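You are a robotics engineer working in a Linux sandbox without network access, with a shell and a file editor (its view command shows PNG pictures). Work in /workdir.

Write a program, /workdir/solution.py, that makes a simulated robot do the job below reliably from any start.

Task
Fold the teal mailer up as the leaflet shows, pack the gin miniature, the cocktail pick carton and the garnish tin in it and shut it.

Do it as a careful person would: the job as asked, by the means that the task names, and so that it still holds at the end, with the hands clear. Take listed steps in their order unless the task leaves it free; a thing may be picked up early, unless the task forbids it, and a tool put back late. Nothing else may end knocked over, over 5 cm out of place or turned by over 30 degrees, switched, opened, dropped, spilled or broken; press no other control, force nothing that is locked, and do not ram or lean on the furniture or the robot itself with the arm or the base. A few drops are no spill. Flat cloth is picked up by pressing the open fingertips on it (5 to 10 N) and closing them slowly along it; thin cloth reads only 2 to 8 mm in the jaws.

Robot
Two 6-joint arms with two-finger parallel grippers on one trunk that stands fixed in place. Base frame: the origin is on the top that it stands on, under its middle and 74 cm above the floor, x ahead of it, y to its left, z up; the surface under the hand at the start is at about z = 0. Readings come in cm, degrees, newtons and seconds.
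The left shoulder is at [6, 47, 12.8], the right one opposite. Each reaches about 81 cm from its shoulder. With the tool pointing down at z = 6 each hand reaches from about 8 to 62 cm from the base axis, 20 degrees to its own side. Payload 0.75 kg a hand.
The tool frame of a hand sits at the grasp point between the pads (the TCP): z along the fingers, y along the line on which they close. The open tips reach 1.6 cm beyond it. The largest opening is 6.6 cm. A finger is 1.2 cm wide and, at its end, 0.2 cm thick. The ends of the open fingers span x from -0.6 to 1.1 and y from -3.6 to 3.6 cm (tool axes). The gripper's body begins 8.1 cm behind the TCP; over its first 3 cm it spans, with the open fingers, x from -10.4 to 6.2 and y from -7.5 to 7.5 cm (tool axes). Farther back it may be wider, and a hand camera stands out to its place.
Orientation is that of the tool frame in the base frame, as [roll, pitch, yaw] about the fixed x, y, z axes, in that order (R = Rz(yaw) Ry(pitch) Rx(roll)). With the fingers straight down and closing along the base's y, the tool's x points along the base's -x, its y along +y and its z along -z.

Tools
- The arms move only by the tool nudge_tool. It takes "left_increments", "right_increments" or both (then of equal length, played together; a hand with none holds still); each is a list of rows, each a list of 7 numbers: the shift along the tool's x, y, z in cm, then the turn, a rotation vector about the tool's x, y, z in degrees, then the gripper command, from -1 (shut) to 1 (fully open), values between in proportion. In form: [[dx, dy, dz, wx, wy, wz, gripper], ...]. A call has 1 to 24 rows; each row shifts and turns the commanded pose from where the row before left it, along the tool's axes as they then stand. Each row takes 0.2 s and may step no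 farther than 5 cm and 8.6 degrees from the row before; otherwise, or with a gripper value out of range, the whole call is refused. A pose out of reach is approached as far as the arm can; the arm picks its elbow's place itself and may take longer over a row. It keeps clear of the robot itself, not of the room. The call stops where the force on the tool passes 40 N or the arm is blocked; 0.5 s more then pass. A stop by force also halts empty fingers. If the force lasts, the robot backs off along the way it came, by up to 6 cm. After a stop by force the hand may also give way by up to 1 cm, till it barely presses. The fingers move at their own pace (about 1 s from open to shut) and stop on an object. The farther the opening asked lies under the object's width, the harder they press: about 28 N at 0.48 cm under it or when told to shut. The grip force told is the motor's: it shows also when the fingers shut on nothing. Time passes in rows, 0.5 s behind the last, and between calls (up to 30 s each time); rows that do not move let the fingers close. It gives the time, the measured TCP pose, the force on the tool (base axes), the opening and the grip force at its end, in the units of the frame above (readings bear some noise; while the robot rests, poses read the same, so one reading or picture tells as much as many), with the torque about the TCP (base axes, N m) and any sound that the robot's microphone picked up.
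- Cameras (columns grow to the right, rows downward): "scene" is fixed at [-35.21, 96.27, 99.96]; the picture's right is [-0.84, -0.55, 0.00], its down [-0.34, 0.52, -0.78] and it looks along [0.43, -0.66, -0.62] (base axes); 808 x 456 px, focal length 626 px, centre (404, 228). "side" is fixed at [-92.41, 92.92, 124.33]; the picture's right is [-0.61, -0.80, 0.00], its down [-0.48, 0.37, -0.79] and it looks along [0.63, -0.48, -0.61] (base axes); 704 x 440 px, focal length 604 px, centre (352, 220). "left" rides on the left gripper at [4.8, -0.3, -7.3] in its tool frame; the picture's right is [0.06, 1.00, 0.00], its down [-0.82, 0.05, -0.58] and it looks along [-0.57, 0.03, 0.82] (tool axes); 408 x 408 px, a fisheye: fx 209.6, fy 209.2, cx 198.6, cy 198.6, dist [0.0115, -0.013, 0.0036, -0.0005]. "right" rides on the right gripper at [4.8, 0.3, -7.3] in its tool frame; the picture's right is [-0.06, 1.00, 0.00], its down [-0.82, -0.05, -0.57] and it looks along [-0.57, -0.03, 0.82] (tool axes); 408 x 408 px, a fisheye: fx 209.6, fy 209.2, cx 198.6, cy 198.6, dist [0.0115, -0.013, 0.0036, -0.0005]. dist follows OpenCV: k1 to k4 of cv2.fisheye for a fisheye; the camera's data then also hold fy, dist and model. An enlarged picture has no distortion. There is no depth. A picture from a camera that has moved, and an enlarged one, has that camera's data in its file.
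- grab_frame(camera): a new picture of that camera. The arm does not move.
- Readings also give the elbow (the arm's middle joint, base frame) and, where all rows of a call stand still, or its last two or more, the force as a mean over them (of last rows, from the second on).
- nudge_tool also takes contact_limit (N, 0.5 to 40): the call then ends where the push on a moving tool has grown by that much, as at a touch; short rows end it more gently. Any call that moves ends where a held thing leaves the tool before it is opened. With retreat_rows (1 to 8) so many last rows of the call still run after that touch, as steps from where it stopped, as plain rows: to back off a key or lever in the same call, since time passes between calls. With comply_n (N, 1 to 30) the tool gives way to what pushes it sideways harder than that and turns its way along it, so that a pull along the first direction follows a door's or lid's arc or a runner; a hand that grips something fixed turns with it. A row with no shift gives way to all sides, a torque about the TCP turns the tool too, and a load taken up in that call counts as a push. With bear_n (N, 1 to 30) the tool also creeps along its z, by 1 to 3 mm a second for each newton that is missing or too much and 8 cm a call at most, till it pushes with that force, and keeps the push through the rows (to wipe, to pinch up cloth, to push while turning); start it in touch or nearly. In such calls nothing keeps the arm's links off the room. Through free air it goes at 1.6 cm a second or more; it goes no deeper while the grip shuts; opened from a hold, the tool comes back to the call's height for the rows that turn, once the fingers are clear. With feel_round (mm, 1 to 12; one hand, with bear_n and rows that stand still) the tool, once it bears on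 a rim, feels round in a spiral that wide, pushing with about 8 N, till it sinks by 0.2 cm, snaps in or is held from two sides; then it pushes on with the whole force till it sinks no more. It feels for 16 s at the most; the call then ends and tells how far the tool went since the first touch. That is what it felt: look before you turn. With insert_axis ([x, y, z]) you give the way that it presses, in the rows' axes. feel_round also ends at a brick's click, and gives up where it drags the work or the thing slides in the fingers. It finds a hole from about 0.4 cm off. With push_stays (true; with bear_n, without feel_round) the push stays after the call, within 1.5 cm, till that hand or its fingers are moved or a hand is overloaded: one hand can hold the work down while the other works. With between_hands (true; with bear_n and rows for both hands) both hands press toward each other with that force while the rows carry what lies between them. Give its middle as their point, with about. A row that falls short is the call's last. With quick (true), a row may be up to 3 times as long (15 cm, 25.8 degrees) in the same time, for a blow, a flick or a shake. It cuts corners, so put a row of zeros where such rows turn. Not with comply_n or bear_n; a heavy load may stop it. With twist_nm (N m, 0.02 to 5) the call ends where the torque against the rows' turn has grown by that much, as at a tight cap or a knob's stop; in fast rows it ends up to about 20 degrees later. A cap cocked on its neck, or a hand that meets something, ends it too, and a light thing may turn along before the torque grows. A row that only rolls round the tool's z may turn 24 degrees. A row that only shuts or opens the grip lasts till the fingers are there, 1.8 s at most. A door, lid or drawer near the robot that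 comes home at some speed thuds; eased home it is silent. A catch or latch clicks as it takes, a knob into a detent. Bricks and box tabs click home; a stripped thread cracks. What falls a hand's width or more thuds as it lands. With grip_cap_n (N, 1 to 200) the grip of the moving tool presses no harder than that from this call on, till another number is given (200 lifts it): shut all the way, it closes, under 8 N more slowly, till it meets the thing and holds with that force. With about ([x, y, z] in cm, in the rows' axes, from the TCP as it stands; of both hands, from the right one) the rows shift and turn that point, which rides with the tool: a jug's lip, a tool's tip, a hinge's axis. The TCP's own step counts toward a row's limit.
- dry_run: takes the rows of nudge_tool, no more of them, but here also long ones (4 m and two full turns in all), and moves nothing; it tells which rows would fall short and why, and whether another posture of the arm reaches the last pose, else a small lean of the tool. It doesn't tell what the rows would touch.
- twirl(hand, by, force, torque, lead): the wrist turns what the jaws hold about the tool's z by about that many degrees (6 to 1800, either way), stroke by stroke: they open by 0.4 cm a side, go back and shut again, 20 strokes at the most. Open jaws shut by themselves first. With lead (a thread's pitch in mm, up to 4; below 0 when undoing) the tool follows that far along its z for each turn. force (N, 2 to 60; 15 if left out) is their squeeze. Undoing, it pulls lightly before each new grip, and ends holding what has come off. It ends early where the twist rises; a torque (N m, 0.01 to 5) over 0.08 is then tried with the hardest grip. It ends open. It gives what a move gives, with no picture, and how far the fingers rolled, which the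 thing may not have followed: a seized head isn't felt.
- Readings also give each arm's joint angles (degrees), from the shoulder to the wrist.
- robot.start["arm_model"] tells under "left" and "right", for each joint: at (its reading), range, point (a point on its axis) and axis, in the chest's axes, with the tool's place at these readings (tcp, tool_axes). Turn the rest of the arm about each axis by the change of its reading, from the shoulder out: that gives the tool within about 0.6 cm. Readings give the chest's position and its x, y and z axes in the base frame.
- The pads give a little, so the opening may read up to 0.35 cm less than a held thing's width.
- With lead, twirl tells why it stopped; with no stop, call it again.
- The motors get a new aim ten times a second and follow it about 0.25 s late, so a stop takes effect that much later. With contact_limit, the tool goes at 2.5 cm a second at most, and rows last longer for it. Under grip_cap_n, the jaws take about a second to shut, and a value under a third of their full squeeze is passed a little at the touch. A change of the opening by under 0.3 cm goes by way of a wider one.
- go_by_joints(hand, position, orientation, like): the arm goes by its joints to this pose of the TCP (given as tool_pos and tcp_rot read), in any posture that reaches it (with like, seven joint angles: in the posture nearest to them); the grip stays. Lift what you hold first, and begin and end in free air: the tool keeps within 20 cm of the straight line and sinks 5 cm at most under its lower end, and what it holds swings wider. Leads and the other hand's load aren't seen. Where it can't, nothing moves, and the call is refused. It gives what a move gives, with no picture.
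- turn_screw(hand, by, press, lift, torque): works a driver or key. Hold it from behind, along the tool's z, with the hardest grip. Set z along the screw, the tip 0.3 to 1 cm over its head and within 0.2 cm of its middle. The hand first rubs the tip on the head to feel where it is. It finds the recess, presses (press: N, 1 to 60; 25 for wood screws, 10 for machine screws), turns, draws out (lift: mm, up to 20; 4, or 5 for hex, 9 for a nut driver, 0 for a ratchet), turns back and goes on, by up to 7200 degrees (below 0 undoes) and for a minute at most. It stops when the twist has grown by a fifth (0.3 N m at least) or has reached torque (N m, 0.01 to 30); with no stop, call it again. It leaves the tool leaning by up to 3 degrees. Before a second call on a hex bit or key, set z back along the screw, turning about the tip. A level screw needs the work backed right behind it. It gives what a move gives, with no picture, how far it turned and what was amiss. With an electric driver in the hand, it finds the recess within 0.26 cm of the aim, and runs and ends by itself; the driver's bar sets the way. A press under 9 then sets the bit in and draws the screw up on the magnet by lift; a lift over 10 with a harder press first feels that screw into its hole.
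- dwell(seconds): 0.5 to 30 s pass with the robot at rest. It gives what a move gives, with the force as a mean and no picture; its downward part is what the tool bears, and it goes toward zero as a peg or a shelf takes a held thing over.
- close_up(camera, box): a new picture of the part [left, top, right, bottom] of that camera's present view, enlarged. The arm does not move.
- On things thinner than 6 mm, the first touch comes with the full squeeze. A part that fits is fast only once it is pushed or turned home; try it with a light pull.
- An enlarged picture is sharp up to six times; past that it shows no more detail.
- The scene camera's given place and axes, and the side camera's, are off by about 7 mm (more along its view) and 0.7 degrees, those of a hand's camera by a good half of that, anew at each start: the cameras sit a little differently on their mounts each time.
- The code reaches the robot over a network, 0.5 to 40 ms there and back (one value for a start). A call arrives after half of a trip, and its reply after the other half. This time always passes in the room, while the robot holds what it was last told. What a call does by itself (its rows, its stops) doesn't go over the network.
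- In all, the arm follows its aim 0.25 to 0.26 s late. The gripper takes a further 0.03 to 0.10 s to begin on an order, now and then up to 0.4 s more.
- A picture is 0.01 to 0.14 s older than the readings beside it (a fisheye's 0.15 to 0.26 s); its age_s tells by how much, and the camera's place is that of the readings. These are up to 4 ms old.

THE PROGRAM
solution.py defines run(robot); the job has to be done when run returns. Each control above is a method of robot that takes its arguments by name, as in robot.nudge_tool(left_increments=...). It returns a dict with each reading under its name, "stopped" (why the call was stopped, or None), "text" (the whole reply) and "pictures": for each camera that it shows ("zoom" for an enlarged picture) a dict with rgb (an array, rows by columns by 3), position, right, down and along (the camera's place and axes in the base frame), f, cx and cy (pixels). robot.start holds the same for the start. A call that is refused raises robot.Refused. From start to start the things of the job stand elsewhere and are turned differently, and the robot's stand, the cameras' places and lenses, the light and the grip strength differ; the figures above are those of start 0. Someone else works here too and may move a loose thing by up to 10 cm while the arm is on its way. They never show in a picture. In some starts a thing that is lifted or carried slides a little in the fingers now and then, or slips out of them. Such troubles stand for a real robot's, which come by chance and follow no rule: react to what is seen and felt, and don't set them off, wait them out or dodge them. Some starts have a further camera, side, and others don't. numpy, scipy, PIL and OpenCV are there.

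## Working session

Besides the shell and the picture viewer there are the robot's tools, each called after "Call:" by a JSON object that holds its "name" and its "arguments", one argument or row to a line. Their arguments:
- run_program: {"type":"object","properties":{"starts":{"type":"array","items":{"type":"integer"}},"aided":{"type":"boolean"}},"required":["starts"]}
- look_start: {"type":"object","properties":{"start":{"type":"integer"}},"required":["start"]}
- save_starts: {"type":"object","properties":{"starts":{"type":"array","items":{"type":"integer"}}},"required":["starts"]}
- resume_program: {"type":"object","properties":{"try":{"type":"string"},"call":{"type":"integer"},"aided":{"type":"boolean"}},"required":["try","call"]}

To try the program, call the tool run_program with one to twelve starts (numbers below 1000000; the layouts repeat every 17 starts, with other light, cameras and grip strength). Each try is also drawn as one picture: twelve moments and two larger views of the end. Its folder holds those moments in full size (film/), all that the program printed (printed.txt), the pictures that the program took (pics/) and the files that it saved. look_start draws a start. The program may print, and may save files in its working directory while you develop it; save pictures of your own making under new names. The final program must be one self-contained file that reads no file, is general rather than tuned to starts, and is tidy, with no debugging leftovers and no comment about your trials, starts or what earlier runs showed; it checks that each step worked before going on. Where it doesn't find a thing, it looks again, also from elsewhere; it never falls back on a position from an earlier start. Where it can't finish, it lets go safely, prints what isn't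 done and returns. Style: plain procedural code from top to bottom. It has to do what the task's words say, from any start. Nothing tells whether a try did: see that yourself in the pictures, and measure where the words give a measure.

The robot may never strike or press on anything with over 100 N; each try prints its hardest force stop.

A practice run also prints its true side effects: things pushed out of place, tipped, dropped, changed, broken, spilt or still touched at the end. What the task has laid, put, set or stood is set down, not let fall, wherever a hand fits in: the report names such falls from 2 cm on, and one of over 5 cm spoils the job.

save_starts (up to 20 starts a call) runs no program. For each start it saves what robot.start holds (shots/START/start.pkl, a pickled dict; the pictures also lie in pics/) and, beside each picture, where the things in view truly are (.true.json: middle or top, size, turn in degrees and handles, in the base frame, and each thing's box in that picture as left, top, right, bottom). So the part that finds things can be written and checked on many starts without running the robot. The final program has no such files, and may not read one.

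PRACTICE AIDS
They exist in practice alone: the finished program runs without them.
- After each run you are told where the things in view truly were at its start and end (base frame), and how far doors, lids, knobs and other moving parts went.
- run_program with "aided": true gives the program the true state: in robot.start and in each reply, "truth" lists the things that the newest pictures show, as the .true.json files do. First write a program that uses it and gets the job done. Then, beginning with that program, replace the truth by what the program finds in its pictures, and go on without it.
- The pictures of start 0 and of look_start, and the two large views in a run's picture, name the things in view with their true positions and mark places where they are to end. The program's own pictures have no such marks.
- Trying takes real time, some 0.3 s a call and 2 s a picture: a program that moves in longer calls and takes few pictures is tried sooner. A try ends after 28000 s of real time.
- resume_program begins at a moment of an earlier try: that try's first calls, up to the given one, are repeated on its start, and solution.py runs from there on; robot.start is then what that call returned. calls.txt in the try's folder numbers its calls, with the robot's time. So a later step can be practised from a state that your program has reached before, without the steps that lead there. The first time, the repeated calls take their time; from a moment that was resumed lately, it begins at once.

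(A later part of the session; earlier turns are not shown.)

```bash
cd /workdir; cat src/e_fold.py
```

```text
# ---------------------------------------------------------------- holding and shifting the mailer

def side_of(h):
    return 1 if hand_on(1) == h else -1


def pressing(u, v, azimuth, e, s, height=0.0, force=0.0):
    """The waypoint for shut fingers from side s, height above the card at (u, v), pressing with force."""
    return tip_at((u, v, 0.11 + 0.52 * cos(e) + height), astride(toward(s, azimuth), e), force=(0, 0, -force))


def bear_down(h, force):
    go(h, (*S.aim[h][:3], -0.7 * force * Z), rows=3)
    for _ in range(3):
        missing = force + 4 - S.r[h + "_ft_force"][2]
        if missing > 2:
            go(h, (*S.aim[h][:3], S.aim[h][3] - Z * min(missing, 7)), rows=2)


def hold_down(h, u, v, postures, force=15, card=None):
    """Press the card onto the table at (u, v), in the first easy one of the postures (azimuth, lean)."""
    s = side_of(h)
    posture, flip = choose(h, lambda o: [pressing(u, v, *o, s, 4), pressing(u, v, *o, s)], postures, card=card)
    travel(h, pressing(u, v, *posture, s, 4), flip)
    go(h, pressing(u, v, *posture, s, 0.4))
    settle(h, tries=1)
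    go(h, pressing(u, v, *posture, s), rows=3)
    bear_down(h, force)


def let_go(*hands, up=5):
    play({h: line(S.aim[h], shifted(S.aim[h], Z * 0.2), rows=2) + [shifted(S.aim[h], Z * up * k) for k in (0.3, 1)]
          for h in hands})


def slide_mailer(goal, force=7):
    """Press on the flat card with both hands and slide the mailer to the goal."""
    start, turn = S.box, wrap(goal[2] - S.box[2])
    n = int(max(np.linalg.norm((goal - start)[:2]) / 0.8, abs(turn) / 3, 4))
    places = [start + A(*(goal - start)[:2], turn) * i / n for i in range(n + 1)]

    def path(h, option):
        u, v, azimuth, e = option
        s, out = side_of(h), []
        for i, S.box in enumerate(places):
            out.append(pressing(u * s, v, azimuth + s * turn * (i / n - 0.5), e, s, 0, force))
        S.box = start
        return out

    paths = {}
    for h in HANDS:
        options = [(u, v, a, e) for u, v in ((17, 0), (17, -3), (11.5, 0), (11.5, -3), (11.5, -7.5), (6.5, 3), (6.5, -8))
                   for a in (0, -25, 25, -50, 50) for e in (65, 55, 78)]
        path_h = path(h, choose(h, lambda o: some(path(h, o), 4), options, enough=22)[0])
        travel(h, shifted(path_h[0], Z * 4))
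        paths[h] = path_h[:1] + [(*b[:3], b[3] + 0.7 * force * unit(b[0] - a[0])) for a, b in zip(path_h, path_h[1:])]
    play({h: line(S.aim[h], shifted(paths[h][0], Z * 0.4)) for h in HANDS})
    play({h: line(S.aim[h], paths[h][0], rows=2) for h in HANDS})
    for i in range(1, n + 1, 3):
        play({h: paths[h][i:i + 3] for h in HANDS})
        S.box = places[min(i + 2, n)]
    let_go(*HANDS)


# ---------------------------------------------------------------- folding

def swept(*changes):
    """Points on the card in its present shape and in each of the changed ones."""
    return np.concatenate([card_points({**S.angle, **change}) for change in ({},) + changes])


def arc(hinge, d, a, r):
    """The point r from a crease on a panel that lay behind it, looking along d, and is turned up by a."""
    return A(*hinge, 0.05) - d * r * cos(a) + Z * r * sin(a)


def some(path, n=5):
    return [path[i] for i in np.linspace(0, len(path) - 1, n).astype(int)]


def approach(h, make, options, flips=(0,), after=None):
    """Choose a posture for the path make(option), go to its start and look at the mailer from there."""
    for _ in range(3):
        option, flip = choose(h, lambda o: some(make(o)), options, flips, card=card_points({**S.angle, **(after or {})}))
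        travel(h, make(option)[0], flip)
        look(h)
        if np.linalg.norm(make(option)[0][0] - S.aim[h][0]) < 1.8:
            return option
    raise GiveUp("the mailer does not stay in its place")


def place_blank(h, goal):
    for _ in range(6):
        off = A(*(goal - S.box)[:2], wrap(goal[2] - S.box[2]))
        if np.abs(off / (0.6, 2.5, 2.5)).max() < 1:
            return
        slide_mailer(S.box + 1.08 * off)
        inspect(h, first=24, shift=3)
        print('slid', S.box, angles()) #D
    raise GiveUp("the flat mailer does not slide into place")


def overhang(h):
    """The blank's place with the front wall's edge out over the table's, within the reach of the hand h."""
    return A(S.edge - 8.5, SIDE[h] * max(3, 1.4 * (S.edge - 35)), 90)


def lift_front_edge(h):
    """Hook the flat front wall's edge with the lower open finger and bend the wall up far enough to stay off the table."""
    place_blank(h, overhang(h))
    park(h)
    s = side_of(h)
    u = 3 * s

    def path(posture):
        R, sx = lean(Y, *posture), posture[1]

        def at(a, r, z=0.0, force=NO_FORCE):
            return tip_at(arc((u, -5.35), Y, a, r) + Z * z, R, OPEN, sx, force)

        return ([at(0, 5.8, 5), at(0, 5.8, 0.45), at(0, 5.8, 0.1), at(0, 5.8, -0.1), at(0, 5.8, -0.1, -4 * Z)]
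                + [at(0, 5.8 - 0.5 * k, -0.1, 13 * k * Y - (4 + 7 * k * k) * Z) for k in (0.3, 0.6, 0.8, 1, 1)]
                + [at(a, 5.3, 0, np.interp(a, [20, 50], [13, 6]) * (Y * cos(a / 2) - Z * sin(a / 2)))
                   for a in (6, 13, 21, 30, 39, 47, 52, 52)]
                + [at(52, 5.3), at(45, 7), at(50, 10)])

    hold_down(other(h), u - 1.5 * s, 4, [(a, e) for a in (-45, -30, -15) for e in (50, 58)], 17)
    posture = approach(h, path, [(e, sx) for e in (60, 67, 74, 81) for sx in (s, -s)])
    go(h, path(posture)[1])
    settle(h)
    play({h: path(posture)[2:]})
    let_go(other(h))


def push_front_over(h):
    """Card springs back by nearly half, so the wall is laid far over the floor and held there for a while."""
    def path(posture):
        R, sx = lean(Y, *posture), posture[1]
        steps = [(45, 10), (20, 7.2), (6, 6.4), (8, 5.2), (14, 4.6)] + [(a, 4.3) for a in np.linspace(22, 162, 17)]
        return [tip_at(arc((5 * s, -5.35), Y, a, r), R, OPEN, sx, -5 * Z * (a > 150)) for a, r in steps]

    if not S.angle["front"]:
        lift_front_edge(h)
    s = side_of(h)
    park(h)
    hold_down(other(h), -6 * s, 2.5, [(a, e) for e in (50, 58) for a in (0, -15, 15, -30)],
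              card=swept(*[{"front": a} for a in (60, 90, 120, 157)]))
    posture = approach(h, path, [(e, sx) for e in (66, 73, 80) for sx in (-s, s)])
    play({h: path(posture)})
    show('over',HANDS) #D
    call("dwell", seconds=8)
    play({h: path(posture)[-3:11:-1] + path(posture)[:1]})
    let_go(other(h))


def rolled_up(h, roll, pivot, p, R):
    """A box-frame place and orientation once the mailer is tilted by roll about the line pivot cm out on the side of h."""
    s = side_of(h)
    turn, pivot = rv(Y * s * roll), A(pivot * s, 0, 0)
    return pivot + turn @ (p - pivot), turn @ R


def wall_grip(h, gap=0.0, roll=0.0, pivot=8.55, u=None):
    """The waypoint for fingers astride the front wall, u from its middle, the mailer rolled up on the far side."""
    s, u = side_of(h), (5.0 if S.tray else 4.0) if u is None else u
    return tip_at(*rolled_up(h, roll, pivot, A(s * u, -5.35, 3.5 if S.tray else 3.0), astride(toward(s), 56)), gap)


def pinches_card(h):
    print('  gap', S.r[h + "_finger_gap"]) #D
    return S.r[h + "_finger_gap"] > 0.025


def take_front_wall(h, u=None):
    park(other(h))
    approach(h, lambda _: [shifted(wall_grip(h, 3, u=u), Z * 5)], [None])
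    go(h, shifted(wall_grip(h, 3, u=u), Z * 4), wall_grip(h, 3, u=u))
    settle(h, tries=1)
    grip(h, 0)
    if not pinches_card(h):
        raise GiveUp("the front wall was missed")
    S.angle["front"] = 90


def carry(h, goal, u=None):
    """Slide the mailer to the goal by the front wall that the hand holds."""
    start, turn, path = S.box, wrap(goal[2] - S.box[2]), []
    n = int(max(np.linalg.norm((goal - start)[:2]) / 1.5, abs(turn) / 4, 2))
    for k in np.arange(1, n + 1) / n:
        S.box = start + A(*(goal - start)[:2], turn) * k
        path.append(shifted(wall_grip(h, u=u), Z * 0.3 * (k < 1)))
    play({h: path})


def hold_wall(h):
    """Have the hand h hold the mailer down by its front wall, at the working place."""
    if S.holder != h:
        release_wall()
        take_front_wall(h)
        if np.abs((S.box - S.work) / (0.8, 1.5, 3)).max() > 1:
            carry(h, S.work)
        bear_down(h, 12)
        S.holder = h


def release_wall():
    h, S.holder = S.holder, None
    if h:
        release(h)


def release(h, gap=3.0, back=5.0):
    """Stop pressing, open the fingers and draw them straight back."""
    if S.aim[h][3].any():
        go(h, shifted(S.aim[h], 0), rows=2)
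    grip(h, gap)
    go(h, shifted(S.aim[h], -back * S.aim[h][1][:, 2]))


def wing_grip(h, back, lid, wing, roll, gap, out=0.0, force=NO_FORCE):
    """The waypoint for fingers that reach over the lid wing on the hand's side toward its crease, or stand out cm off."""
    s = side_of(h)
    R, t = frames({"back": back, "lid": lid, ("wing", s): wing})["wing", s]
    p = R @ A(s * 9.9, 17, HALF_CARD) + t + s * out * X
    return tip_at(*rolled_up(other(h), roll, 19.67, p, R @ lean(toward(s), 0, -SIDE[h])), gap, force=force)


def fold_back(h):
    """The other hand lifts the blank by the front wall, so that this one can take a lid wing and lead the back wall
    over by it. The wall is held on the lifted side, where the blank's weight does not twist it in the fingers."""
    g, u, tilt = other(h), -3.5, 11.0
    back, lid = S.angle.get("back", 0), S.angle.get("lid", 0)
    keys = np.array([(0, 0, 15, tilt, 0), (18, 20, 20, 0, 0), (40, 20, 15, 0, 0), (95, -18, 0, 0, 1)] if back < 20 else
                    [(back, lid, 10, 0, 0), (95, -18, 0, 0, 1)])
    if S.box[1] * SIDE[h] > 5:
        take_front_wall(h)
        carry(h, S.lifting)
        release(h)
    take_front_wall(g, u)
    carry(g, S.lifting if back < 20 else S.work, u)
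    play({g: [wall_grip(g, 0, roll, 19.67, u) for roll in np.linspace(0, keys[0, 3], 6)]})
    travel(h, wing_grip(h, *keys[0, :4], OPEN, 6), 1)
    settle(h)
    snap(h); print('  wing', truth().get(('right' if side_of(h)>0 else 'left')+' lid wing',{}).get('centre'), angles()) #D
    go(h, wing_grip(h, *keys[0, :4], OPEN), step=1.5)
    settle(h, tries=1)
    grip(h, 0)
    show('gripped',HANDS) #D
    if not pinches_card(h):
        raise GiveUp("the lid wing was missed")
    start, paths = S.box, {h: [], g: []}
    for back in np.r_[np.linspace(2, 18, 8), np.linspace(23, 95, 16)]:
        if back > keys[0, 0]:
            back, lid, wing, roll, way = (np.interp(back, keys[:, 0], k) for k in keys.T)
            S.box = start + (S.work - start) * way
            paths[h].append(wing_grip(h, back, lid, wing, roll, 0))
            paths[g].append(wall_grip(g, 0, roll, 19.67, u))
    if play(paths, holding=True):
        raise GiveUp("the lid wing slipped from the fingers")
    bear_down(g, 12)
    poses = np.linspace((95, -18, 0), (164, -86, 0), 13)
    play({h: [wing_grip(h, *angles, 0, 0, force=-Z * np.interp(angles[0], [120, 164], [0, 8])) for angles in poses]})
    bear_down(h, 20)
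    call("dwell", seconds=28)
    show('held',[h]) #D
    play({h: [wing_grip(h, *angles, 0, 0) for angles in np.linspace(poses[-1], (108, -42, 0), 12)]})
    release(h)
    release(g)


def round_ear(s, end, a, r, z):
    """The place for a finger that pushes the front (end -1) or back (1) ear to the angle a, r from its crease."""
    return A(s * 8.33, end * 5.35, z) + r * A(s * cos(a), -end * sin(a), 0) + 0.5 * A(s * sin(a), end * cos(a), 0)


def fold_front_ear(h):
    """Sweep the ear round with one finger and pinch it against the wall, so that it springs back to square."""
    hold_wall(other(h))
    s = side_of(h)
    R = astride(toward(s), 56)

    def at(a, r=3.4, z=2.4, gap=OPEN):
        return tip_at(round_ear(s, -1, a, r, z), R, gap, 1 if R[1, 1] > 0 else -1)

    start = max(min(S.angle["front ear", s], 40) - 40, -100)
    approach(h, lambda _: [at(start, 4, 8)], [None])
    play({h: [at(start, 4, 5), at(start, 4)] + [at(a) for a in np.linspace(start + 12, 135, 18)]})
    play({h: [tip_at((4.6 * s, -5.75 + gap / 2, 2.2), R, gap) for gap in (4.5, 3.5, 2.5)]
          + [tip_at((4.6 * s, -5.0, 2.2), R, 1.1)] * 4})
    call("dwell", seconds=1.5)
    play({h: [at(a, gap=gap) for a, gap in ((160, 2.5), (145, 4), (130, 5), (115, 6), (100, 6), (85, 6))] + [at(80, z=7)]})


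def fold_back_ear(h):
    """Sweep the ear round with one fingertip until it lies nearly against the wall. A low push spares the wall's fold."""
    hold_wall(other(h))
    s = side_of(h)

    def path(posture):
        e, last = posture

        def at(a, behind=0.0, back=0.0):
            R = astride(toward(s, np.interp(a, [-20, 40, 140], [8, 3, last])), np.interp(a, [-20, 50], [46, e]))
            gap = np.interp(a, [-20, 40], [5.5, 2.6])
            return tip_at(round_ear(s, 1, a, 3.9, 1.0) + Y * behind - back * R[:, 2], R, gap, 1 if R[1, 1] > 0 else -1)

        a = min(S.angle["back ear", s], 0)
        return ([at(a, 1.8, 7), at(a, 1.8, 3.5), at(a, 1.8), at(a + 7, 0.9)] + [at(b) for b in np.linspace(a + 15, 162, 19)]
                + [at(b) for b in (155, 145, 130, 115, 100, 85)] + [at(75, 0, 2), at(70, 0, 7)])

    posture = approach(h, path, [(e, last) for e in (57, 62) for last in (60, 50)])
    play({h: path(posture)[:23]})
    call("dwell", seconds=5)
    play({h: path(posture)[23:]})
    S.angle.update(back=86, lid=-56)


def flap_path(h, sx, stops):
    """Waypoints from rows (which finger: 1 outer, -1 inner; its tip's u and z; lean; opening) for the side flap."""
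    s = side_of(h)
    return [tip_at((s * u, 0, z), lean(toward(s), e, sx), gap, finger * sx) for finger, u, z, e, gap in stops]


def raise_side(h):
    """Tilt the mailer, put the lower finger under the side flap and bend the flap up and over."""
    s, g = side_of(h), other(h)
    pivot = 8.55 if S.angle.get(("outer", -s), 0) > 20 else 15
    hold_wall(g)

    def path(posture):
        e, sx = posture
        return flap_path(h, sx, [(1, 22.5, 6, e, OPEN), (1, 21.5, 1.5, e, OPEN), (1, 18.3, 1.5, e, OPEN)]
                         + [(1, 8.58 + 9.3 * cos(a), 9.3 * sin(a), e, OPEN) for a in np.arange(15, 91, 7.5)]
                         + [(1, 8.3 + 3.7 * cos(a), 5.6 + 3.7 * sin(a), e, OPEN) for a in np.arange(100, 171, 10)])

    posture = approach(h, path, [(e, sx) for e in (58, 64, 70) for sx in (s, -s)])
    play({g: [wall_grip(g, 0, roll, pivot) for roll in (0, 3, 6, 9)]})
    play({h: path(posture)[:3]})
    play({g: [wall_grip(g, 0, roll, pivot) for roll in (6, 3, 0)], h: path(posture)[3:6]})
    bear_down(g, 12)
    play({h: path(posture)[6:]})
    show('over') #D
    call("dwell", seconds=2)
    play({h: flap_path(h, posture[1], [(1, u, z, posture[0], OPEN) for u, z in ((6, 8.5), (9, 10), (13, 11), (17, 11), (20, 11))])})


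def side_wall(s, outer, top, inner):
    return {("outer", s): outer, ("top", s): top, ("inner", s): inner}


def draw_tabs_down(h):
    """Ease the pinch on the double wall and slide the fingers down it, which draws the tabs into the floor's slots."""
    w = shifted(S.aim[h], (pose(h)[0] - S.aim[h][0]) * [1, 1, 0])
    for down, force in ((0, 0), (0.2, 14), (0.4, 20), (0.7, 23)):
        if S.clicks < 2:
            go(h, (w[0] - Z * down, w[1], 0, -force * Z), rows=2, grip_cap_n=15)
            side('drawn',side_of(h),h) #D
    release(h, 2.5, 7)


def roll_inner_wall(h):
    """The outer finger stands the outer wall up while the inner one turns the inner wall down and pinches it home."""
    hold_wall(other(h))
    s = side_of(h)
    curled = S.angle["inner", s] > 30

    def path(posture):
        e, sx = posture
        over = ([(1, 18, 8, 50, OPEN), (1, 17, 3.4, 50, OPEN), (1, 9.3, 3.4, 50, OPEN)] if curled else
                [(-1, 16, 12, e, 4.6), (-1, 16, 7.8, e, 4.6), (-1, 12, 7.8, e, 4.6), (-1, 9.5, 8.3, e, 4.6),
                 (-1, 7.2, 8.4, e, 4.8), (-1, 5.2, 7.3, e, 5.0)])
        down = [(4.6, 5.9, 70, 5.1), (4.4, 4.6, 78, 5.0), (4.6, 3.2, 85, 4.7), (5.1, 2.1, 90, 4.1), (5.8, 1.5, 90, 3.4),
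                (6.4, 1.4, 90, 2.8), (7.2, 1.4, 90, 1.8), (7.9, 1.4, 90, 0.9), (8.4, 1.4, 90, 0), (8.4, 1.4, 90, 0)]
        return flap_path(h, sx, over + [(-1, *row) for row in down])

    posture = approach(h, path, [(e, sx) for e in (62, 68) for sx in (s, -s)], after=side_wall(s, 90, 90, 90))
    stops = path(posture)
    for part in (stops[:-8], stops[-8:]):
        go(h, *part, rows=2, step=1.5 if curled else 3)
    side('rolled',s,h) #D
    draw_tabs_down(h)


def click_tabs(h):
    """Press on the inner edge of the side wall's top until both tabs have clicked into the floor. Where they stand
    beside their slots, pinch the double wall together once more."""
    s = side_of(h)
    if S.angle["outer", s] < 90:
        return roll_inner_wall(h)

    def at(z, force=0.0):
        return tip_at((8.2 * s, 0, z), astride(toward(s), 99), 0, force=(0, 0, -force))

    def pinch(sx):
        return flap_path(h, sx, [(-1, 6.8, 8, 90, 3), (-1, 6.8, 1.4, 90, 3), (-1, 8.4, 1.4, 90, 0), (-1, 8.4, 1.4, 90, 0)])

    release_wall()
    park(other(h))
    approach(h, lambda _: [at(9)], [None])
    go(h, at(6))
    settle(h)
    for force in (0, 5, 10, 15):
        if S.clicks < 2:
            go(h, at(5.5, force), rows=2)
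    side('pressed',s,h) #D
    let_go(h)
    if S.clicks < 2:
        stops = pinch(approach(h, pinch, (s, -s)))
        go(h, stops[1])
        go(h, *stops[2:], rows=4)
        draw_tabs_down(h)
```

```bash
cd /workdir; cat src/d_things.py src/f_pack.py src/g_lid.py
```

```text
# ---------------------------------------------------------------- finding the things to pack
# A thing's place is (x, y, heading of its long axis); the bottle's heading is toward its cap.

GIN, CARTON, TIN = "gin miniature", "cocktail pick carton", "garnish tin"
WIDTH = {GIN: 4.6, CARTON: 4.0, TIN: 5.4}
HEIGHT = {GIN: 2.0, CARTON: 1.7, TIN: 1.8}
OUTLINE = {GIN: np.array([(-4.55, 2.1), (-4.55, -2.1), (-4.3, -2.3), (1.3, -2.3), (2.2, -1.7), (2.7, -0.7), (2.7, 0.7),
                          (2.2, 1.7), (1.3, 2.3), (-4.3, 2.3)]),
           CARTON: np.array([(-4.5, 2.0), (-4.5, -2.0), (4.5, -2.0), (4.5, 2.0)]),
           TIN: np.array([(2.7 * cos(a), 2.7 * sin(a)) for a in range(0, 360, 15)])}
HEADINGS = {GIN: range(0, 360, 12), CARTON: range(0, 180, 12), TIN: (0,)}


def thing_points(name, place):
    """Points round a thing's upper edge."""
    return edge_samples(OUTLINE[name], 2)[0] @ Rz(place[2]).T + A(*place[:2], HEIGHT[name])


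def colours(c):
    """A picture's pixels sorted by colour; the wood of the table tells the colour of the light."""
    if "colours" not in c:
        hue, saturation, value = cv2.cvtColor(c["rgb"].astype(np.float32) / 255, cv2.COLOR_RGB2HSV).transpose(2, 0, 1)
        hue = np.where(hue > 300, hue - 360, hue)
        vivid = (saturation > 0.25) & (saturation * value > 0.06)
        wood = vivid & (hue > 18) & (hue < 42) & (value > 0.3)
        h, s, v = (np.median(k[wood]) for k in (hue, saturation, value)) if wood.sum() > 1500 else (30, 0.45, 0.7)
        yellow = (hue > h + 11) | (hue > h - 4) & (saturation > s + 0.27)
        c["colours"] = {GIN: vivid & (hue > 75) & (hue < 160), CARTON: vivid & (hue > -30) & (hue < 14),
                        TIN: vivid & yellow & (hue < 115) & (saturation > 0.3), "vivid": vivid & (hue < 205),
                        "white": (saturation < 0.62 * s) & (value > 0.5 * v) & ((hue > h + 4) | (saturation < 0.12)),
                        "wood": vivid & (np.abs(hue - h) < 9) & (saturation > 0.6 * s) & (value > 0.55 * v),
                        "teal": vivid & (hue > 160) & (hue < 205)}
    return c["colours"]


def likeness(c, name):
    """1 where a picture has the thing's colour, a little less on white (labels, glare), -1 on other colours."""
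    kind = colours(c)
    return np.where(kind[name], 1, np.where(kind["white"], 0.7, -1.0 * kind["vivid"])).astype(np.float32)


def thing_mask(c, at, name, R, t):
    """The pixels that a thing with the pose R, t covers."""
    P = edge_samples(OUTLINE[name], 0.8)[0]
    P = np.r_[P, np.c_[OUTLINE[name], OUTLINE[name][:, 0]]] * [1, 1, 0]
    px = project(c, at, np.r_[P + 0.1 * Z, P + Z * (HEIGHT[name] - 0.1)] @ R.T + t)
    mask = np.zeros(c["rgb"].shape[:2], np.uint8)
    cv2.fillConvexPoly(mask, cv2.convexHull(np.round(8 * (px - 0.5)).astype(np.int32)), 1, shift=3)
    return mask


def fit_thing(c, at, name, placed, steps):
    """The numbers x for which the thing at placed(x) covers its colour best, and how well it then fits (up to 1)."""
    like = likeness(c, name)
    soft = cv2.GaussianBlur(like, (0, 0), 1.5)

    def gain(x):
        return cv2.mean(soft, mask := thing_mask(c, at, name, *placed(x)))[0] * cv2.countNonZero(mask)

    x = np.zeros(len(steps))
    best = gain(x)
    for scale in (1, 0.5, 0.25, 0.12, 0.06):
        for _ in range(8):
            score, y = max(((gain(x + d), x + d) for d in np.r_[np.diag(steps), -np.diag(steps)] * scale if d.any()),
                           key=lambda trial: trial[0])
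            if score <= best:
                break
            best, x = score, y
    mask = thing_mask(c, at, name, *placed(x))
    if cv2.countNonZero(mask) < 100:
        return x, 0.0
    n = 2 * int(np.sqrt(mask.sum()) / 6) + 5
    ring = cv2.dilate(mask, np.ones((n, n), np.uint8)) > cv2.dilate(mask, np.ones((3, 3), np.uint8))
    core, kind = cv2.erode(mask, np.ones((3, 3), np.uint8)) > 0, colours(c)
    share = min(kind[name][core].mean(), kind["white"][core].mean()) if name == GIN else kind[name][core].mean() + 0.1
    return x, (like[core].mean() - max(0, like[ring].mean() + 0.4)) * min(1, 6 * share)


def spot_thing(c, name, centre=(20, 0), within=66, z=0.0):
    """How well (up to 1), and where, a thing that rests at the height z fits a picture best."""
    top, own, white = (from_above(c, np.float32(image), centre, within + 7, z + 0.6 * HEIGHT[name]).astype(np.float32)
                       for image in (likeness(c, name), colours(c)[name], colours(c)["white"]))
    n, trials = int(7 / GRID), []
    own, white = (cv2.blur(image, (11, 11))[n:-n, n:-n] for image in (own, white))
    bonus = 2 * np.minimum(np.minimum(own, white if name == GIN else 1), 0.25)
    for heading in HEADINGS[name]:
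        shape = np.zeros((2 * n + 1, 2 * n + 1), np.uint8)
        corners = (OUTLINE[name] @ Rz(heading)[:2, :2].T / GRID + n)[:, ::-1]
        cv2.fillPoly(shape, [np.round(8 * corners).astype(np.int32)], 1, shift=3)
        ring = cv2.dilate(shape, np.ones((9, 9), np.uint8)) - cv2.dilate(shape, np.ones((3, 3), np.uint8))
        match = cv2.matchTemplate(top, np.float32(shape / shape.sum() - 0.5 * ring / ring.sum()), cv2.TM_CCORR)
        _, score, _, (j, i) = cv2.minMaxLoc(match + bonus)
        trials.append((score, A(centre[0] - within + i * GRID, centre[1] - within + j * GRID, heading)))
    place = max(trials, key=lambda trial: trial[0])[1]
    best = (-9, place)
    for start in [place, place + [0, 0, 180]][:1 + (name == GIN)]:
        x, quality = fit_thing(c, c["at"], name, lambda x: (Rz(start[2] + x[2]), A(*(start + x)[:2], z)),
                               A(0.8, 0.8, 8 * (name != TIN)))
        best = max(best, (quality, start + x), key=lambda trial: trial[0])
    return best


# ---------------------------------------------------------------- handling the things

GRIP_AT = {GIN: -0.7, CARTON: 0.0, TIN: 0.0}
FLOOR = 2 * HALF_CARD


def hand_for(place):
    return "left" if place[1] > 0 else "right"


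def find_things(names):
    """Look for things all over the table, from other places too if they are not seen at once."""
    for where in LOOKOUTS:
        for h in HANDS:
            travel(h, lookout(h, *where))
        views = [snap(camera) for camera in (*HANDS, *S.fixed_cameras)]
        for name in list(names):
            quality, place = max((spot_thing(c, name) for c in views), key=lambda m: m[0])
            print('found', name[:3], round(quality, 2), place, truth().get(name, {}).get('centre')) #D
            if quality > 0.55:
                S.place[name], names = place, [n for n in names if n != name]
        if not names:
            return
    raise GiveUp("the %s was not found" % names[0])


def over_thing(name, place, turn, z, gap):
    """The waypoint for upright fingers on both sides of a thing whose underside is at the height z."""
    R = Rz(place[2] + turn) @ DOWN
    return A(*place[:2], z + 0.4) + Rz(place[2]) @ X * GRIP_AT[name] - R @ TIP, R, gap, NO_FORCE


def look_at(name, h):
    """Bring a thing's place up to date from above it. Returns how far that has changed, or None if it is not there."""
    old = S.place[name]
    quality, new = spot_thing(snap(h), name, old, 14)
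    print(' ', name[:3], round(quality, 2), new, truth().get(name, {}).get('centre')) #D
    if quality < 0.45:
        return None
    turn = {GIN: wrap(new[2] - old[2]), CARTON: wrap(2 * (new[2] - old[2])) / 2, TIN: 0}[name]
    S.place[name] = A(*new[:2], old[2] + turn)
    return np.linalg.norm((new - old)[:2]) + abs(turn) / 12


def lower(h, w):
    """Go down gently to w. Returns how far above it the hand has come to rest."""
    go(h, w, step=0.5, contact_limit=16)
    return (pose(h)[0] - w[0])[2]


def holds(name, h):
    return abs(S.r[h + "_finger_gap"] - WIDTH[name] + 0.15) < 0.5


def packed_at(place):
    return S.tray and (np.abs(in_box(A(*place[:2], 0))[:2]) < (7.5, 4.5)).all()


def free_places(name, clear, turns=(0, 30, -30, 60, -60)):
    """Places on a thing's side of the table for which clear(its outline) holds, the nearest first."""
    old = S.place[name]
    h = hand_for(old)
    others = np.concatenate([thing_points(n, place) for n, place in S.place.items() if n != name])
    spots = [A(x, y * SIDE[h], old[2] + d) for x in np.arange(2, min(S.edge, 40) - 5.5, 2)
             for y in np.arange(max(56, abs(old[1]) + 2), 21, -2) for d in (turns[:1] if name == TIN else turns)]
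    return [p for p in sorted(spots, key=lambda p: np.linalg.norm((p - old) * [1, 1, 0.07]))
            if np.linalg.norm((p - shoulder(h))[:2]) > 19.3 and cdist([[*p[:2], 2]], others).min() > 5.5
            and cdist(thing_points(name, p), others).min() > 2.2 and clear(thing_points(name, p) + [0.5, -1.2 * SIDE[h], 0])]


def draw_out(name, h):
    """Press on a thing that lies too near the arm's base to be gripped from above, and slide it out."""
    card = np.r_[swept()[:, :2], [S.box[:2]]]
    goals = free_places(name, lambda P: cdist(P[:, :2], card).min() > 2, (0,))
    if not goals:
        raise GiveUp("there is no room to draw the %s out" % name)
    R = astride(unit((shoulder(h) - A(*S.place[name][:2], 0)) * [1, 1, 0]), 66) @ Rz(180)

    def at(place, z, force=NO_FORCE):
        return A(*place[:2], HEIGHT[name] + 0.25 + z) - R @ TIP, R, 0, force

    travel(h, (*at(S.place[name], 7)[:2], OPEN, NO_FORCE))
    play({h: [S.aim[h]]})
    if look_at(name, h) is not None:
        start, goal = S.place[name], goals[0]
        go(h, at(start, 3), at(start, 0.5), rows=4)
        settle(h, tries=1)
        go(h, at(start, -0.1, -8 * Z), rows=3)
        for k in (0.33, 0.67, 1):
            go(h, at(start + (goal - start) * k, -0.1, 3 * unit((goal - start) * [1, 1, 0]) - 8 * Z), step=0.8)
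        let_go(h)
        S.place[name] = A(*goal[:2], start[2])
        show('drawn out',[h]) #D


def pick(name):
    """Take a thing and lift it a little. Returns the hand and its turn against the thing's heading."""
    for _ in range(8):
        h = hand_for(S.place[name])
        if np.linalg.norm((S.place[name] - shoulder(h))[:2]) < 18:
            draw_out(name, h)
        gap = WIDTH[name] + 1.2 if packed_at(S.place[name]) else OPEN

        def over(z, turn):
            return over_thing(name, S.place[name], turn, z, gap)

        turns = sorted(range(0, 360, 30 if name == TIN else 180), key=lambda t: abs(wrap(S.place[name][2] + t + 45 * SIDE[h])))
        turn = choose(h, lambda t: [over(0, t), over(8, t)], turns)[0]
        travel(h, over(8, turn))
        play({h: [S.aim[h]]})
        change = look_at(name, h)
        if change is None:
            find_things([name])
        elif change < 4 and np.linalg.norm((S.place[name] - shoulder(h))[:2]) > 17.5:
            go(h, over(2.8, turn))
            settle(h)
            change = look_at(name, h)
            if change is not None and change < 1:
                go(h, over(2.3, turn))
                if lower(h, over(0, turn)) < 0.7:
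                    grip(h, 0)
                    if holds(name, h) and not go(h, shifted(S.aim[h], Z * 1.3), holding=True) and holds(name, h):
                        return h, turn
                    grip(h, gap)
                show('missed',[h]) #D
            go(h, shifted(S.aim[h], Z * 6))
    raise GiveUp("the %s could not be picked up" % name)


def carry_thing(name, h, w):
    """Carry the held thing to w, close above the table unless something lies on the way. Returns whether it is still held."""
    a, b = (ik(h, *end[:2], read_joints(h)) for end in (S.aim[h], w))
    path = [(*fk(h, q), 0, NO_FORCE) for q in joint_line(h, a, b)]
    others = [thing_points(n, place)[:, :2] for n, place in S.place.items() if n != name and not packed_at(place)]
    z = 3.3 if others and cdist([p[:2] for p, *_ in path], np.concatenate(others)).min() < 6.5 else 1.3
    level = [shifted(step, Z * (z + 0.4 + TIP[2] - step[0][2])) for step in [S.aim[h]] + path]
    return not go(h, *level, w, step=4, turn=8, holding=True) and holds(name, h)


def drop_off(h, name):
    grip(h, WIDTH[name] + 0.6)
    go(h, shifted(S.aim[h], Z * 8), step=2)
    grip(h, OPEN)


def set_aside(name, clear):
    """Move a thing to the nearest free place for which clear(its outline) holds."""
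    for _ in range(4):
        h, turn = pick(name)
        spot = choose(h, lambda p: [over_thing(name, p, turn, z, OPEN) for z in (0, 8)], free_places(name, clear)[:40])[0]
        held = carry_thing(name, h, over_thing(name, spot, turn, 1.3, 0))
        if held:
            lower(h, over_thing(name, spot, turn, -0.1, 0))
            S.place[name] = spot
        drop_off(h, name)
        if look_at(name, h) is None:
            find_things([name])
        if clear(thing_points(name, S.place[name])):
            return
    raise GiveUp("the %s could not be moved out of the way" % name)


def slip_in_hand(c, name, h, place, z):
    """How far the held thing lies from where the grip should have it (base frame), from the hand's picture."""
    (p, R), (q, Q) = pose(h), S.aim[h][:2]
    turn = R @ Q.T
    origin, axes = p + turn @ (A(*place[:2], z) - q), turn @ Rz(place[2])
    x, quality = fit_thing(c, c["at"], name, lambda x: (axes @ rv(Y * x[2]), origin + R[:, 0] * x[0] + Z * x[1]), A(0.5, 0.3, 4))
    print('  slip', x, round(quality, 2)) #D
    return Q[:, 0] * x[0] * (quality > 0.3)


def put_in(name, h, turn, u, z):
    """Set the held thing down in the tray, u from its middle, on what is z high. Returns whether that worked."""
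    s = side_of(h)

    def spot(u):
        return A(*at_box(u, 0.25, 0)[:2], S.box[2] - 90 - turn)

    def over(u, z, slip=0.0):
        return shifted(over_thing(name, spot(u), turn, z, 0), -slip)

    if not carry_thing(name, h, over(21 * s, 2.0)) or go(h, over(15 * s, 6.8), over(u, 6.8), holding=True):
        return False
    for _ in range(3):
        settle(h)
        meant = spot(u)
        c = locate(h)[0]
        if not holds(name, h):
            return False
        slip = slip_in_hand(c, name, h, meant, 6.8)
        go(h, over(u, 5.8, slip))
        settle(h)
        if lower(h, over(u, z - 0.1, slip)) < 1.1:
            break
        show('blocked', [h]) #D
        go(h, over(u, 6.8), step=1.5)
    else:
        raise GiveUp("the %s does not go into the tray" % name)
    drop_off(h, name)
    quality, S.place[name] = spot_thing(locate(h)[0], name, spot(u), 6, z)
    print('packed', name[:3], round(quality, 2), in_box(A(*S.place[name][:2], 0)), truth().get(name, {}).get('foot_top_z')) #D
    return quality > 0.3 and np.linalg.norm((S.place[name] - spot(u))[:2]) < 1.3


def pack(name, u, z):
    for _ in range(4):
        h, turn = pick(name)
        packed = put_in(name, h, turn, u, z)
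        travel(h, lookout(h))
        if packed:
            return
        find_things([name])
    raise GiveUp("the %s could not be packed" % name)


# ---------------------------------------------------------------- shutting the lid

def on_lid(h, u, n, gap, finger=0, v=17.0, lean=28, panel="lid"):
    """The waypoint for fingers that come from the side astride the lid, u from its middle and n off its inner face.
    Finger 1 is the one on the inner side."""
    s = side_of(h)
    R, t = frames(S.angle)[panel]
    return tip_at(R @ A(s * u, v, HALF_CARD + n) + t, R @ tool(A(-s * cos(lean), -sin(lean), 0), s * Z), gap, finger * s)


def lead(h, where, **angles):
    """Bring the named creases to new angles, the hand following where()."""
    path, start = [], dict(S.angle)
    for k in np.linspace(0, 1, 16)[1:]:
        S.angle.update({name: start.get(name, 0) + k * (a - start.get(name, 0)) for name, a in angles.items()})
        path.append(where())
    play({h: path})


def fold_wing(h):
    """Sweep the wing round with one finger and pinch it toward the lid, so that it springs back to square."""
    def at(a, gap=OPEN, r=3.3):
        return on_lid(h, 7.7 + r * cos(a) + 0.3 * sin(a), r * sin(a) - 0.3 * cos(a), gap, 1)

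    play({h: route(S.aim[h], [on_lid(h, 15, -2.6, OPEN, 1), at(-45)]) + [at(a) for a in np.linspace(-30, 130, 16)]})
    play({h: [at(132, 5), at(135, 3.6), at(140, 2.8), at(150, 2.1)] + [on_lid(h, 4.7, 0.5, 1.3)] * 3})
    show('pinched') #D
    call("dwell", seconds=2)
    play({h: [at(a, gap) for a, gap in ((150, 2.3), (138, 3.2), (125, 4), (110, 4.5), (95, 4.5), (80, 4.5))]
          + [on_lid(h, u, 3.3, 4.5, 1) for u in (11, 14)]})
    S.angle["wing", side_of(h)] = 93


def lid_grip(h):
    """Waypoints before and on the lid: over the flat wing, or past the folded wing onto the corner."""
    if S.angle["wing", side_of(h)] < 30:
        return on_lid(h, 15, 0, 5), on_lid(h, 6, 0, 5)
    return on_lid(h, 12, 0, 2.4, v=24.6), on_lid(h, 5, 0, 2.4, v=20.4)


def take_lid(h):
    go(h, *lid_grip(h), step=2)
    grip(h, 0)
    if not pinches_card(h):
        raise GiveUp("the lid was missed")


def leave_lid(h):
    grip(h, lid_grip(h)[0][2])
    go(h, lid_grip(h)[0])


def fold_wings(first):
    """Each hand in turn holds the lid while the other folds a wing."""
    todo = [h for h in (first, other(first)) if S.angle["wing", side_of(h)] < 80]
    g = other(todo[0])
    if np.abs((S.box - S.work) / (1.2, 2.5, 5)).max() > 1:
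        hold_wall(g)
    release_wall()
    travel(g, lid_grip(g)[0], 1)
    take_lid(g)
    lead(g, lambda: shifted(lid_grip(g)[1], 0, 0), lid=-5)
    travel(todo[0], on_lid(todo[0], 16, -2.6, OPEN, 1), 1)
    for h in todo:
        fold_wing(h)
        show('wing',[h]) #D
        if h != todo[-1]:
            take_lid(h)
            leave_lid(g)
            g = h
    go(h, shifted(S.aim[h], A(0, 6 * SIDE[h], 6)))
    leave_lid(g)


def bend_tuck(a):
    """Roll the tuck flap over so far that it springs back to a little short of square and will press on the front wall."""
    def on_tuck(gap=0.0, out=0.0):
        return on_lid(a, 2.5 + out * cos(55), 0, gap, v=23.9 + out * sin(55), lean=55, panel="tuck")

    hold_wall(other(a))
    travel(a, on_tuck(5, 5.5))
    look(a, learn=LID_PARTS[:2])
    go(a, on_tuck(5, 5.5), on_tuck(5))
    settle(a, tries=1)
    grip(a, 0)
    if not pinches_card(a):
        raise GiveUp("the tuck flap was missed")
    lead(a, on_tuck, lid=-38, tuck=128)
    show('rolled',[a]) #D
    call("dwell", seconds=2)
    lead(a, on_tuck, lid=22, tuck=70)
    show('forward',[a]) #D
    lead(a, on_tuck, lid=2)
    grip(a, 3)
    go(a, on_tuck(3, 5.5))
    release_wall()


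def astride_tuck(h, lid, tuck, r=3.0, off=0.0, off_lid=0.0):
    """The waypoint for one fingertip outside the tuck flap, r from its crease, and the other outside the lid."""
    s, angles = side_of(h), {**S.angle, "lid": lid, "tuck": tuck}
    front = on_panel("tuck", 0, 21.2 + r, -0.25 - off, angles)
    rear = on_panel("lid", 0, 18.2, -0.35 - off_lid, angles)
    y = unit(rear - front)
    R = tool(-s * X * cos(56) - np.cross(X, y) * sin(56), -s * y)
    return tip_at(rear, R, min(OPEN, np.linalg.norm(rear - front)), -s)


def close_lid(b):
    """Hand b stands behind the back wall while the other leads the tuck flap down inside the front wall."""
    a, s = other(b), side_of(b)

    def behind(posture, back=0.0):
        R = lean(toward(s, posture[0]), *posture[1:])
        return tip_at(A(0, 6.1, 3.7) - back * unit(R[:, 2] - 0.5 * Y), R, 0)

    lid, tuck = S.angle["lid"], S.angle["tuck"]
    travel(a, shifted(astride_tuck(a, lid + 15, tuck, 3, 1.5), Rz(S.box[2]) @ A(0, 4, 3)))
    look(a, learn=LID_PARTS[:2])
    lid, tuck = S.angle["lid"], S.angle["tuck"]
    go(a, shifted(astride_tuck(a, lid + 15, tuck, 3, 1.5), Rz(S.box[2]) @ A(0, 3, 1.3)),
       *[astride_tuck(a, k, tuck, 3, 0.7) for k in (25, 40)], step=1)
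    S.angle["lid"], S.box = 37, A(*at_box(0, -0.6, 0)[:2], S.box[2])
    look(a, learn=LID_PARTS[:2])
    show('leaning',[a]) #D
    posture, flip = choose(b, lambda o: [behind(o, 5), behind(o)],
                           [(az, e, sx) for az in (-30, -40) for e in (35, 42) for sx in (s, -s)])
    travel(b, behind(posture, 5), flip)
    go(b, behind(posture), step=0.7)
    look(a, learn=LID_PARTS[:2])
    show('stop',[b]) #D
    for k in ((42, tuck, 3.5), (44, 85, 3.5), (46, 100, 3.5), (50, 114, 3.4)):
        go(a, astride_tuck(a, *k), step=1)
        show(str(np.round(k[:2]))) #D
    play({a:[S.aim[a]]}); snap(a) #D
    for k in ((58, 113, 3.3), (64, 112, 3.2), (71, 109, 2.8), (77, 104, 2.0), (82, 99, 1.4), (87, 60, 2.5, 1), (94.5, 45, 2.5, 1)):
        go(a, astride_tuck(a, *k), step=1)
        show(str(np.round(k[:2]))) #D
    bear_down(a, 8)
    show('pressed',[a]) #D
    call("dwell", seconds=3)
    go(b, behind(posture, 5))
    let_go(a)
    S.angle.update(lid=95, tuck=85)
    park(a)
```

```bash
cd /workdir; cp -r src src_bak3; cat dev/ed.py; cat src/dbg.py; cat dev/mk.py; cat dev/sum.sh; cat dev/mockall.sh
```

```text
def sub(f,a,b,n=1):
    p='/workdir/src/'+f; s=open(p).read()
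    assert s.count(a)>=1,(f,a[:60])
    assert n is None or s.count(a)==n,(f,a[:60],s.count(a))
    open(p,'w').write(s.replace(a,b))
def between(f,a,b,new):
    p='/workdir/src/'+f; s=open(p).read(); i=s.index(a); j=s.index(b,i+1) if b else len(s)
    open(p,'w').write(s[:i]+new+s[j:])


# ---------------- dev helpers
import pickle, time, builtins
def print(*a):
    if globals().get('MOCK'): builtins.print(*a)
    else: builtins.print(*a,file=(f:=open('log.txt','a'))); f.close()
np.set_printoptions(precision=2, suppress=True, linewidth=200)
SHORT={'front wall':'F','back wall':'B','lid':'L','tuck flap':'T'}
for _a in('left','right'):
    for _b,_c in(('front ear','fe'),('back ear','be'),('outer wall','o'),('wall top','t'),('inner wall','i'),('lid wing','w')): SHORT[_a+' '+_b]=_a[0]+_c
_call=call
STATES={}; SEEN=set()
def state(): return pickle.dumps({k:v for k,v in vars(S).items() if not k.startswith('__') and k not in('robot','r','views')})
LOG=[]
def call(name,**k):
    if getattr(S,'n',0): LOG.append((S.n,{h:(ik(h,*S.sent[h],read_joints(h)),read_joints(h),A(*S.r[h+'_ft_force'],*S.r[h+'_moment'])) for h in HANDS}))
    STATES[getattr(S,'n',0)]=state()
    r=_call(name,**k); S.n=getattr(S,'n',0)+1
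    if r.get('stopped'): print('  STOP',S.n,r['stopped'][11:85])
    x=[l for l in r.get('text','').split('\n') if l.strip() and not l.startswith(('clock','left_','right_','stops so far','chest ','left joints','right joints')) and l!=r.get('stopped')]
    if x and name not in('grab_frame','close_up') and not (len(x)==1 and x[0] in SEEN): print('  ',S.n,' / '.join(x)[:420])
    SEEN.update(l for l in x if 'heard' not in l)
    return r
def truth(): return {t['name'].replace('teal mailer ',''):t for t in S.r.get('truth',[]) or []}
def tbox():
    t=truth()['teal mailer']; return A(*t['centre'][:2],t['yaw'])
def angles(all=False):
    T=truth()
    s=' '.join(f'{SHORT[n]}={T[n]["now"]:.0f}' for n in SHORT if n in T and (all or abs(T[n]['now'])>0.6) and (not getattr(S,'tray',0) or SHORT[n] in('B','L','T','lw','rw')))
    m=T.get('teal mailer')
    return s+(f' M{m["centre"]}y{m["yaw"]:.0f}t{m["tilt"]}' if m else '')
def show(tag,hs=()):
    s=f'{tag} #{S.n} t={S.r["clock"]:.0f}'
    for h in hs:
        p,R=pose(h); s+=f' |{h[0]} {in_box(p+R@TIP)} e{Rz(S.box[2]).T@(p-S.aim[h][0])} F{np.round(Rz(S.box[2]).T@S.r[h+"_ft_force"]).astype(int)} g{S.r[h+"_finger_gap"]:.1f}'
    print(s,angles())
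def zoom(cam,P,half):
    c=S.lens[cam]; x,y=project(c,camera_pose(c),P); s=c['f']*half/np.linalg.norm(P-c['position'])
    hh,w=c['shape'][:2]
    return call('close_up',camera=cam,box=[max(0,int(x-s)),max(0,int(y-s)),min(w,int(x+s)),min(hh,int(y+s))])
def dump():
    STATES[S.n]=state(); pickle.dump(STATES,open('states.pkl','wb')); pickle.dump(LOG,open('log.pkl','wb'))
def dev_begin(robot):
    begin(robot); S.n=0
    S.lens={k:{**{a:b for a,b in c.items() if a!='rgb'},'shape':c['rgb'].shape} for k,c in robot.start['pictures'].items()}
def dev_resume(robot,blob):
    import base64,zlib
    for k,v in pickle.loads(zlib.decompress(base64.b64decode(blob))).items(): setattr(S,k,v)
    S.robot=robot; S.r=dict(robot.start); S.clicks=0
    if not hasattr(S,'tray'): S.tray=False; S.place={}
def run(robot):
    try:
        if BLOB: dev_resume(robot,BLOB)
        else: dev_begin(robot)
        main()
    except Exception:
        import traceback,sys; print(traceback.format_exc()[-700:]); builtins.print(repr(sys.exc_info()[1])[:100],[f.name for f in traceback.extract_tb(sys.exc_info()[2])][2:])
    dump()
def tipshow(tag,h,finger=0):
    p,R=pose(h); M=Rz(S.box[2]).T; a=S.aim[h]
    print(tag,f'#{S.n}',in_box(p+R@(TIP+Y*finger*S.r[h+"_finger_gap"]/2)),'e',M@(p-a[0]),'F',np.round(M@S.r[h+"_ft_force"]).astype(int),angles().split(' M')[0])

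def expect(**k):
    if globals().get('MOCK'): return
    T={SHORT[n]:t['now'] for n,t in truth().items() if n in SHORT}
    for n,(a,b) in k.items():
        if n in T and not a<=T[n]<=b: raise GiveUp(f'expect {n}={T[n]}')
_choose=choose
def parts(h,q,gap,card):
    P,r=balls(h,q,gap); Q,s=balls(other(h),read_joints(other(h))+S.offset[other(h)],S.aim[other(h)][2])
    D=cdist(P,Q)-r[:,None]-s; C=cdist(P[8:],card).min(1)-r[8:]
    return f'post {(np.linalg.norm(P[:,:2],axis=1)-r).min()-POST_RADIUS-1:.1f} arm {D.min()-1:.1f}{tuple(map(int,np.unravel_index(D.argmin(),D.shape)))} table {(P[8:,2]-r[8:]).min():.1f} card {C.min():.1f}({C.argmin()+8})'
def choose(h,make,options,flips=(0,),enough=15,card=None):
    try: return _choose(h,make,options,flips,enough,card)
    except GiveUp:
        cp=card_points() if card is None else card
        for o in options[:4]:
            for f in flips:
                ws=make(o); i=int(np.argmin([ease(h,[w],f,cp) for w in ws])); q=ik(h,*ws[i][:2],flip=f)
                print('why',o,f,i,None if q is None else (q.round().tolist(),parts(h,q,ws[i][2],cp)))
        raise

DATA=[]
def keep(c,tag):
    DATA.append((tag,{k:v for k,v in c.items() if k not in('teal','found')},truth(),{h:pose(h) for h in HANDS},S.box.copy(),dict(S.angle))); pickle.dump(DATA,open('data.pkl','wb'))

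_snap=snap
def snap(camera):
    import inspect as I
    c=_snap(camera)
    if not globals().get('MOCK'):
        DATA.append((f'{S.n} {camera} '+'<'.join(f.function for f in I.stack(0)[1:6] if f.function not in('<listcomp>','<genexpr>','locate','look','main','run')),dict(c),truth(),{h:pose(h) for h in HANDS},getattr(S,'box',np.zeros(3)).copy(),dict(S.angle)))
    return c
_dump=dump
def dump(): _dump(); pickle.dump(DATA,open('data.pkl','wb'))

def side(tag,s,h=None):
    T=truth(); k='right' if s>0 else 'left'
    a=[T.get(k+' '+n,{}).get('now') for n in('outer wall','wall top','inner wall','front ear','back ear')]
    x=''
    if h: p,R=pose(h); x=f'{in_box(p+R@TIP)} F{np.round(Rz(S.box[2]).T@S.r[h+"_ft_force"]).astype(int)} g{S.r[h+"_finger_gap"]}'
    print(tag,f'#{S.n}',a,T.get('front wall',{}).get('now'),T.get('back wall',{}).get('now'),x,S.clicks)
def why():
    import traceback,sys; print('  FAILED',S.n,sys.exc_info()[1],[f'{f.name}:{f.lineno}' for f in traceback.extract_tb(sys.exc_info()[2])][1:5],angles())

_travel=travel
def travel(h,w,flip=0):
    try: return _travel(h,w,flip)
    except GiveUp as e:
        if 'clear way' in str(e):
            now=int(read_joints(h)[4]<0); cp=card_points()
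            a,b=ik(h,*S.aim[h][:2],flip=now),ik(h,*w[:2],flip=flip)
            for q in joint_line(h,a,b)[::3]+[b]: print('  way',q.round(),round(room(h,q,w[2],cp,True),1),round(np.linalg.norm(chain(h,q)[0][4]-shoulder(h)),1),parts(h,q,w[2],cp))
        raise
#!/usr/bin/env python3
import sys,glob,pickle,base64,zlib,py_compile
src=''.join(open(f).read() for f in sorted(glob.glob('/workdir/src/?_*.py')))+open('/workdir/src/dbg.py').read()
open('/workdir/dev/L.py','w').write(src)
blob=None
if len(sys.argv)>2:
    St=pickle.load(open(f'/workdir/runs/{sys.argv[2]}/states.pkl','rb')); n=int(sys.argv[3]) if len(sys.argv)>3 else max(St)
    blob=base64.b64encode(zlib.compress(St[n])).decode(); print('resume at',n)
open('/workdir/solution.py','w').write(src+f'BLOB={blob!r}\n'+open(sys.argv[1]).read())
py_compile.compile('/workdir/solution.py',doraise=True)
#!/bin/bash
# sum.sh run-prefix : failures and failed checks
for d in /workdir/runs/$1*; do echo "== $(basename $d): $(grep -c STEP $d/log.txt) steps; $(tail -1 $d/log.txt | cut -c1-100)"; grep -E "FAILED|check \{|search|missed|blocked|meet" $d/log.txt | sed -E 's/\{[^}]*\}/{..}/' | cut -c1-${W:-170} | head -${N:-10}; done
#!/bin/bash
cd /workdir; for s in "$@"; do echo $s; done | xargs -P2 -I{} sh -c 'OMP_NUM_THREADS=1 python3 dev/mock.py {} > /tmp/mock_{}.txt 2>&1'
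for s in "$@"; do echo "== $s: $(grep -v '^ *\^\|^    [a-zA-Z]\|^Traceback' /tmp/mock_$s.txt | sed 's/File "[^"]*", //' | cut -c1-210 | tail -${N:-9})"; done
```

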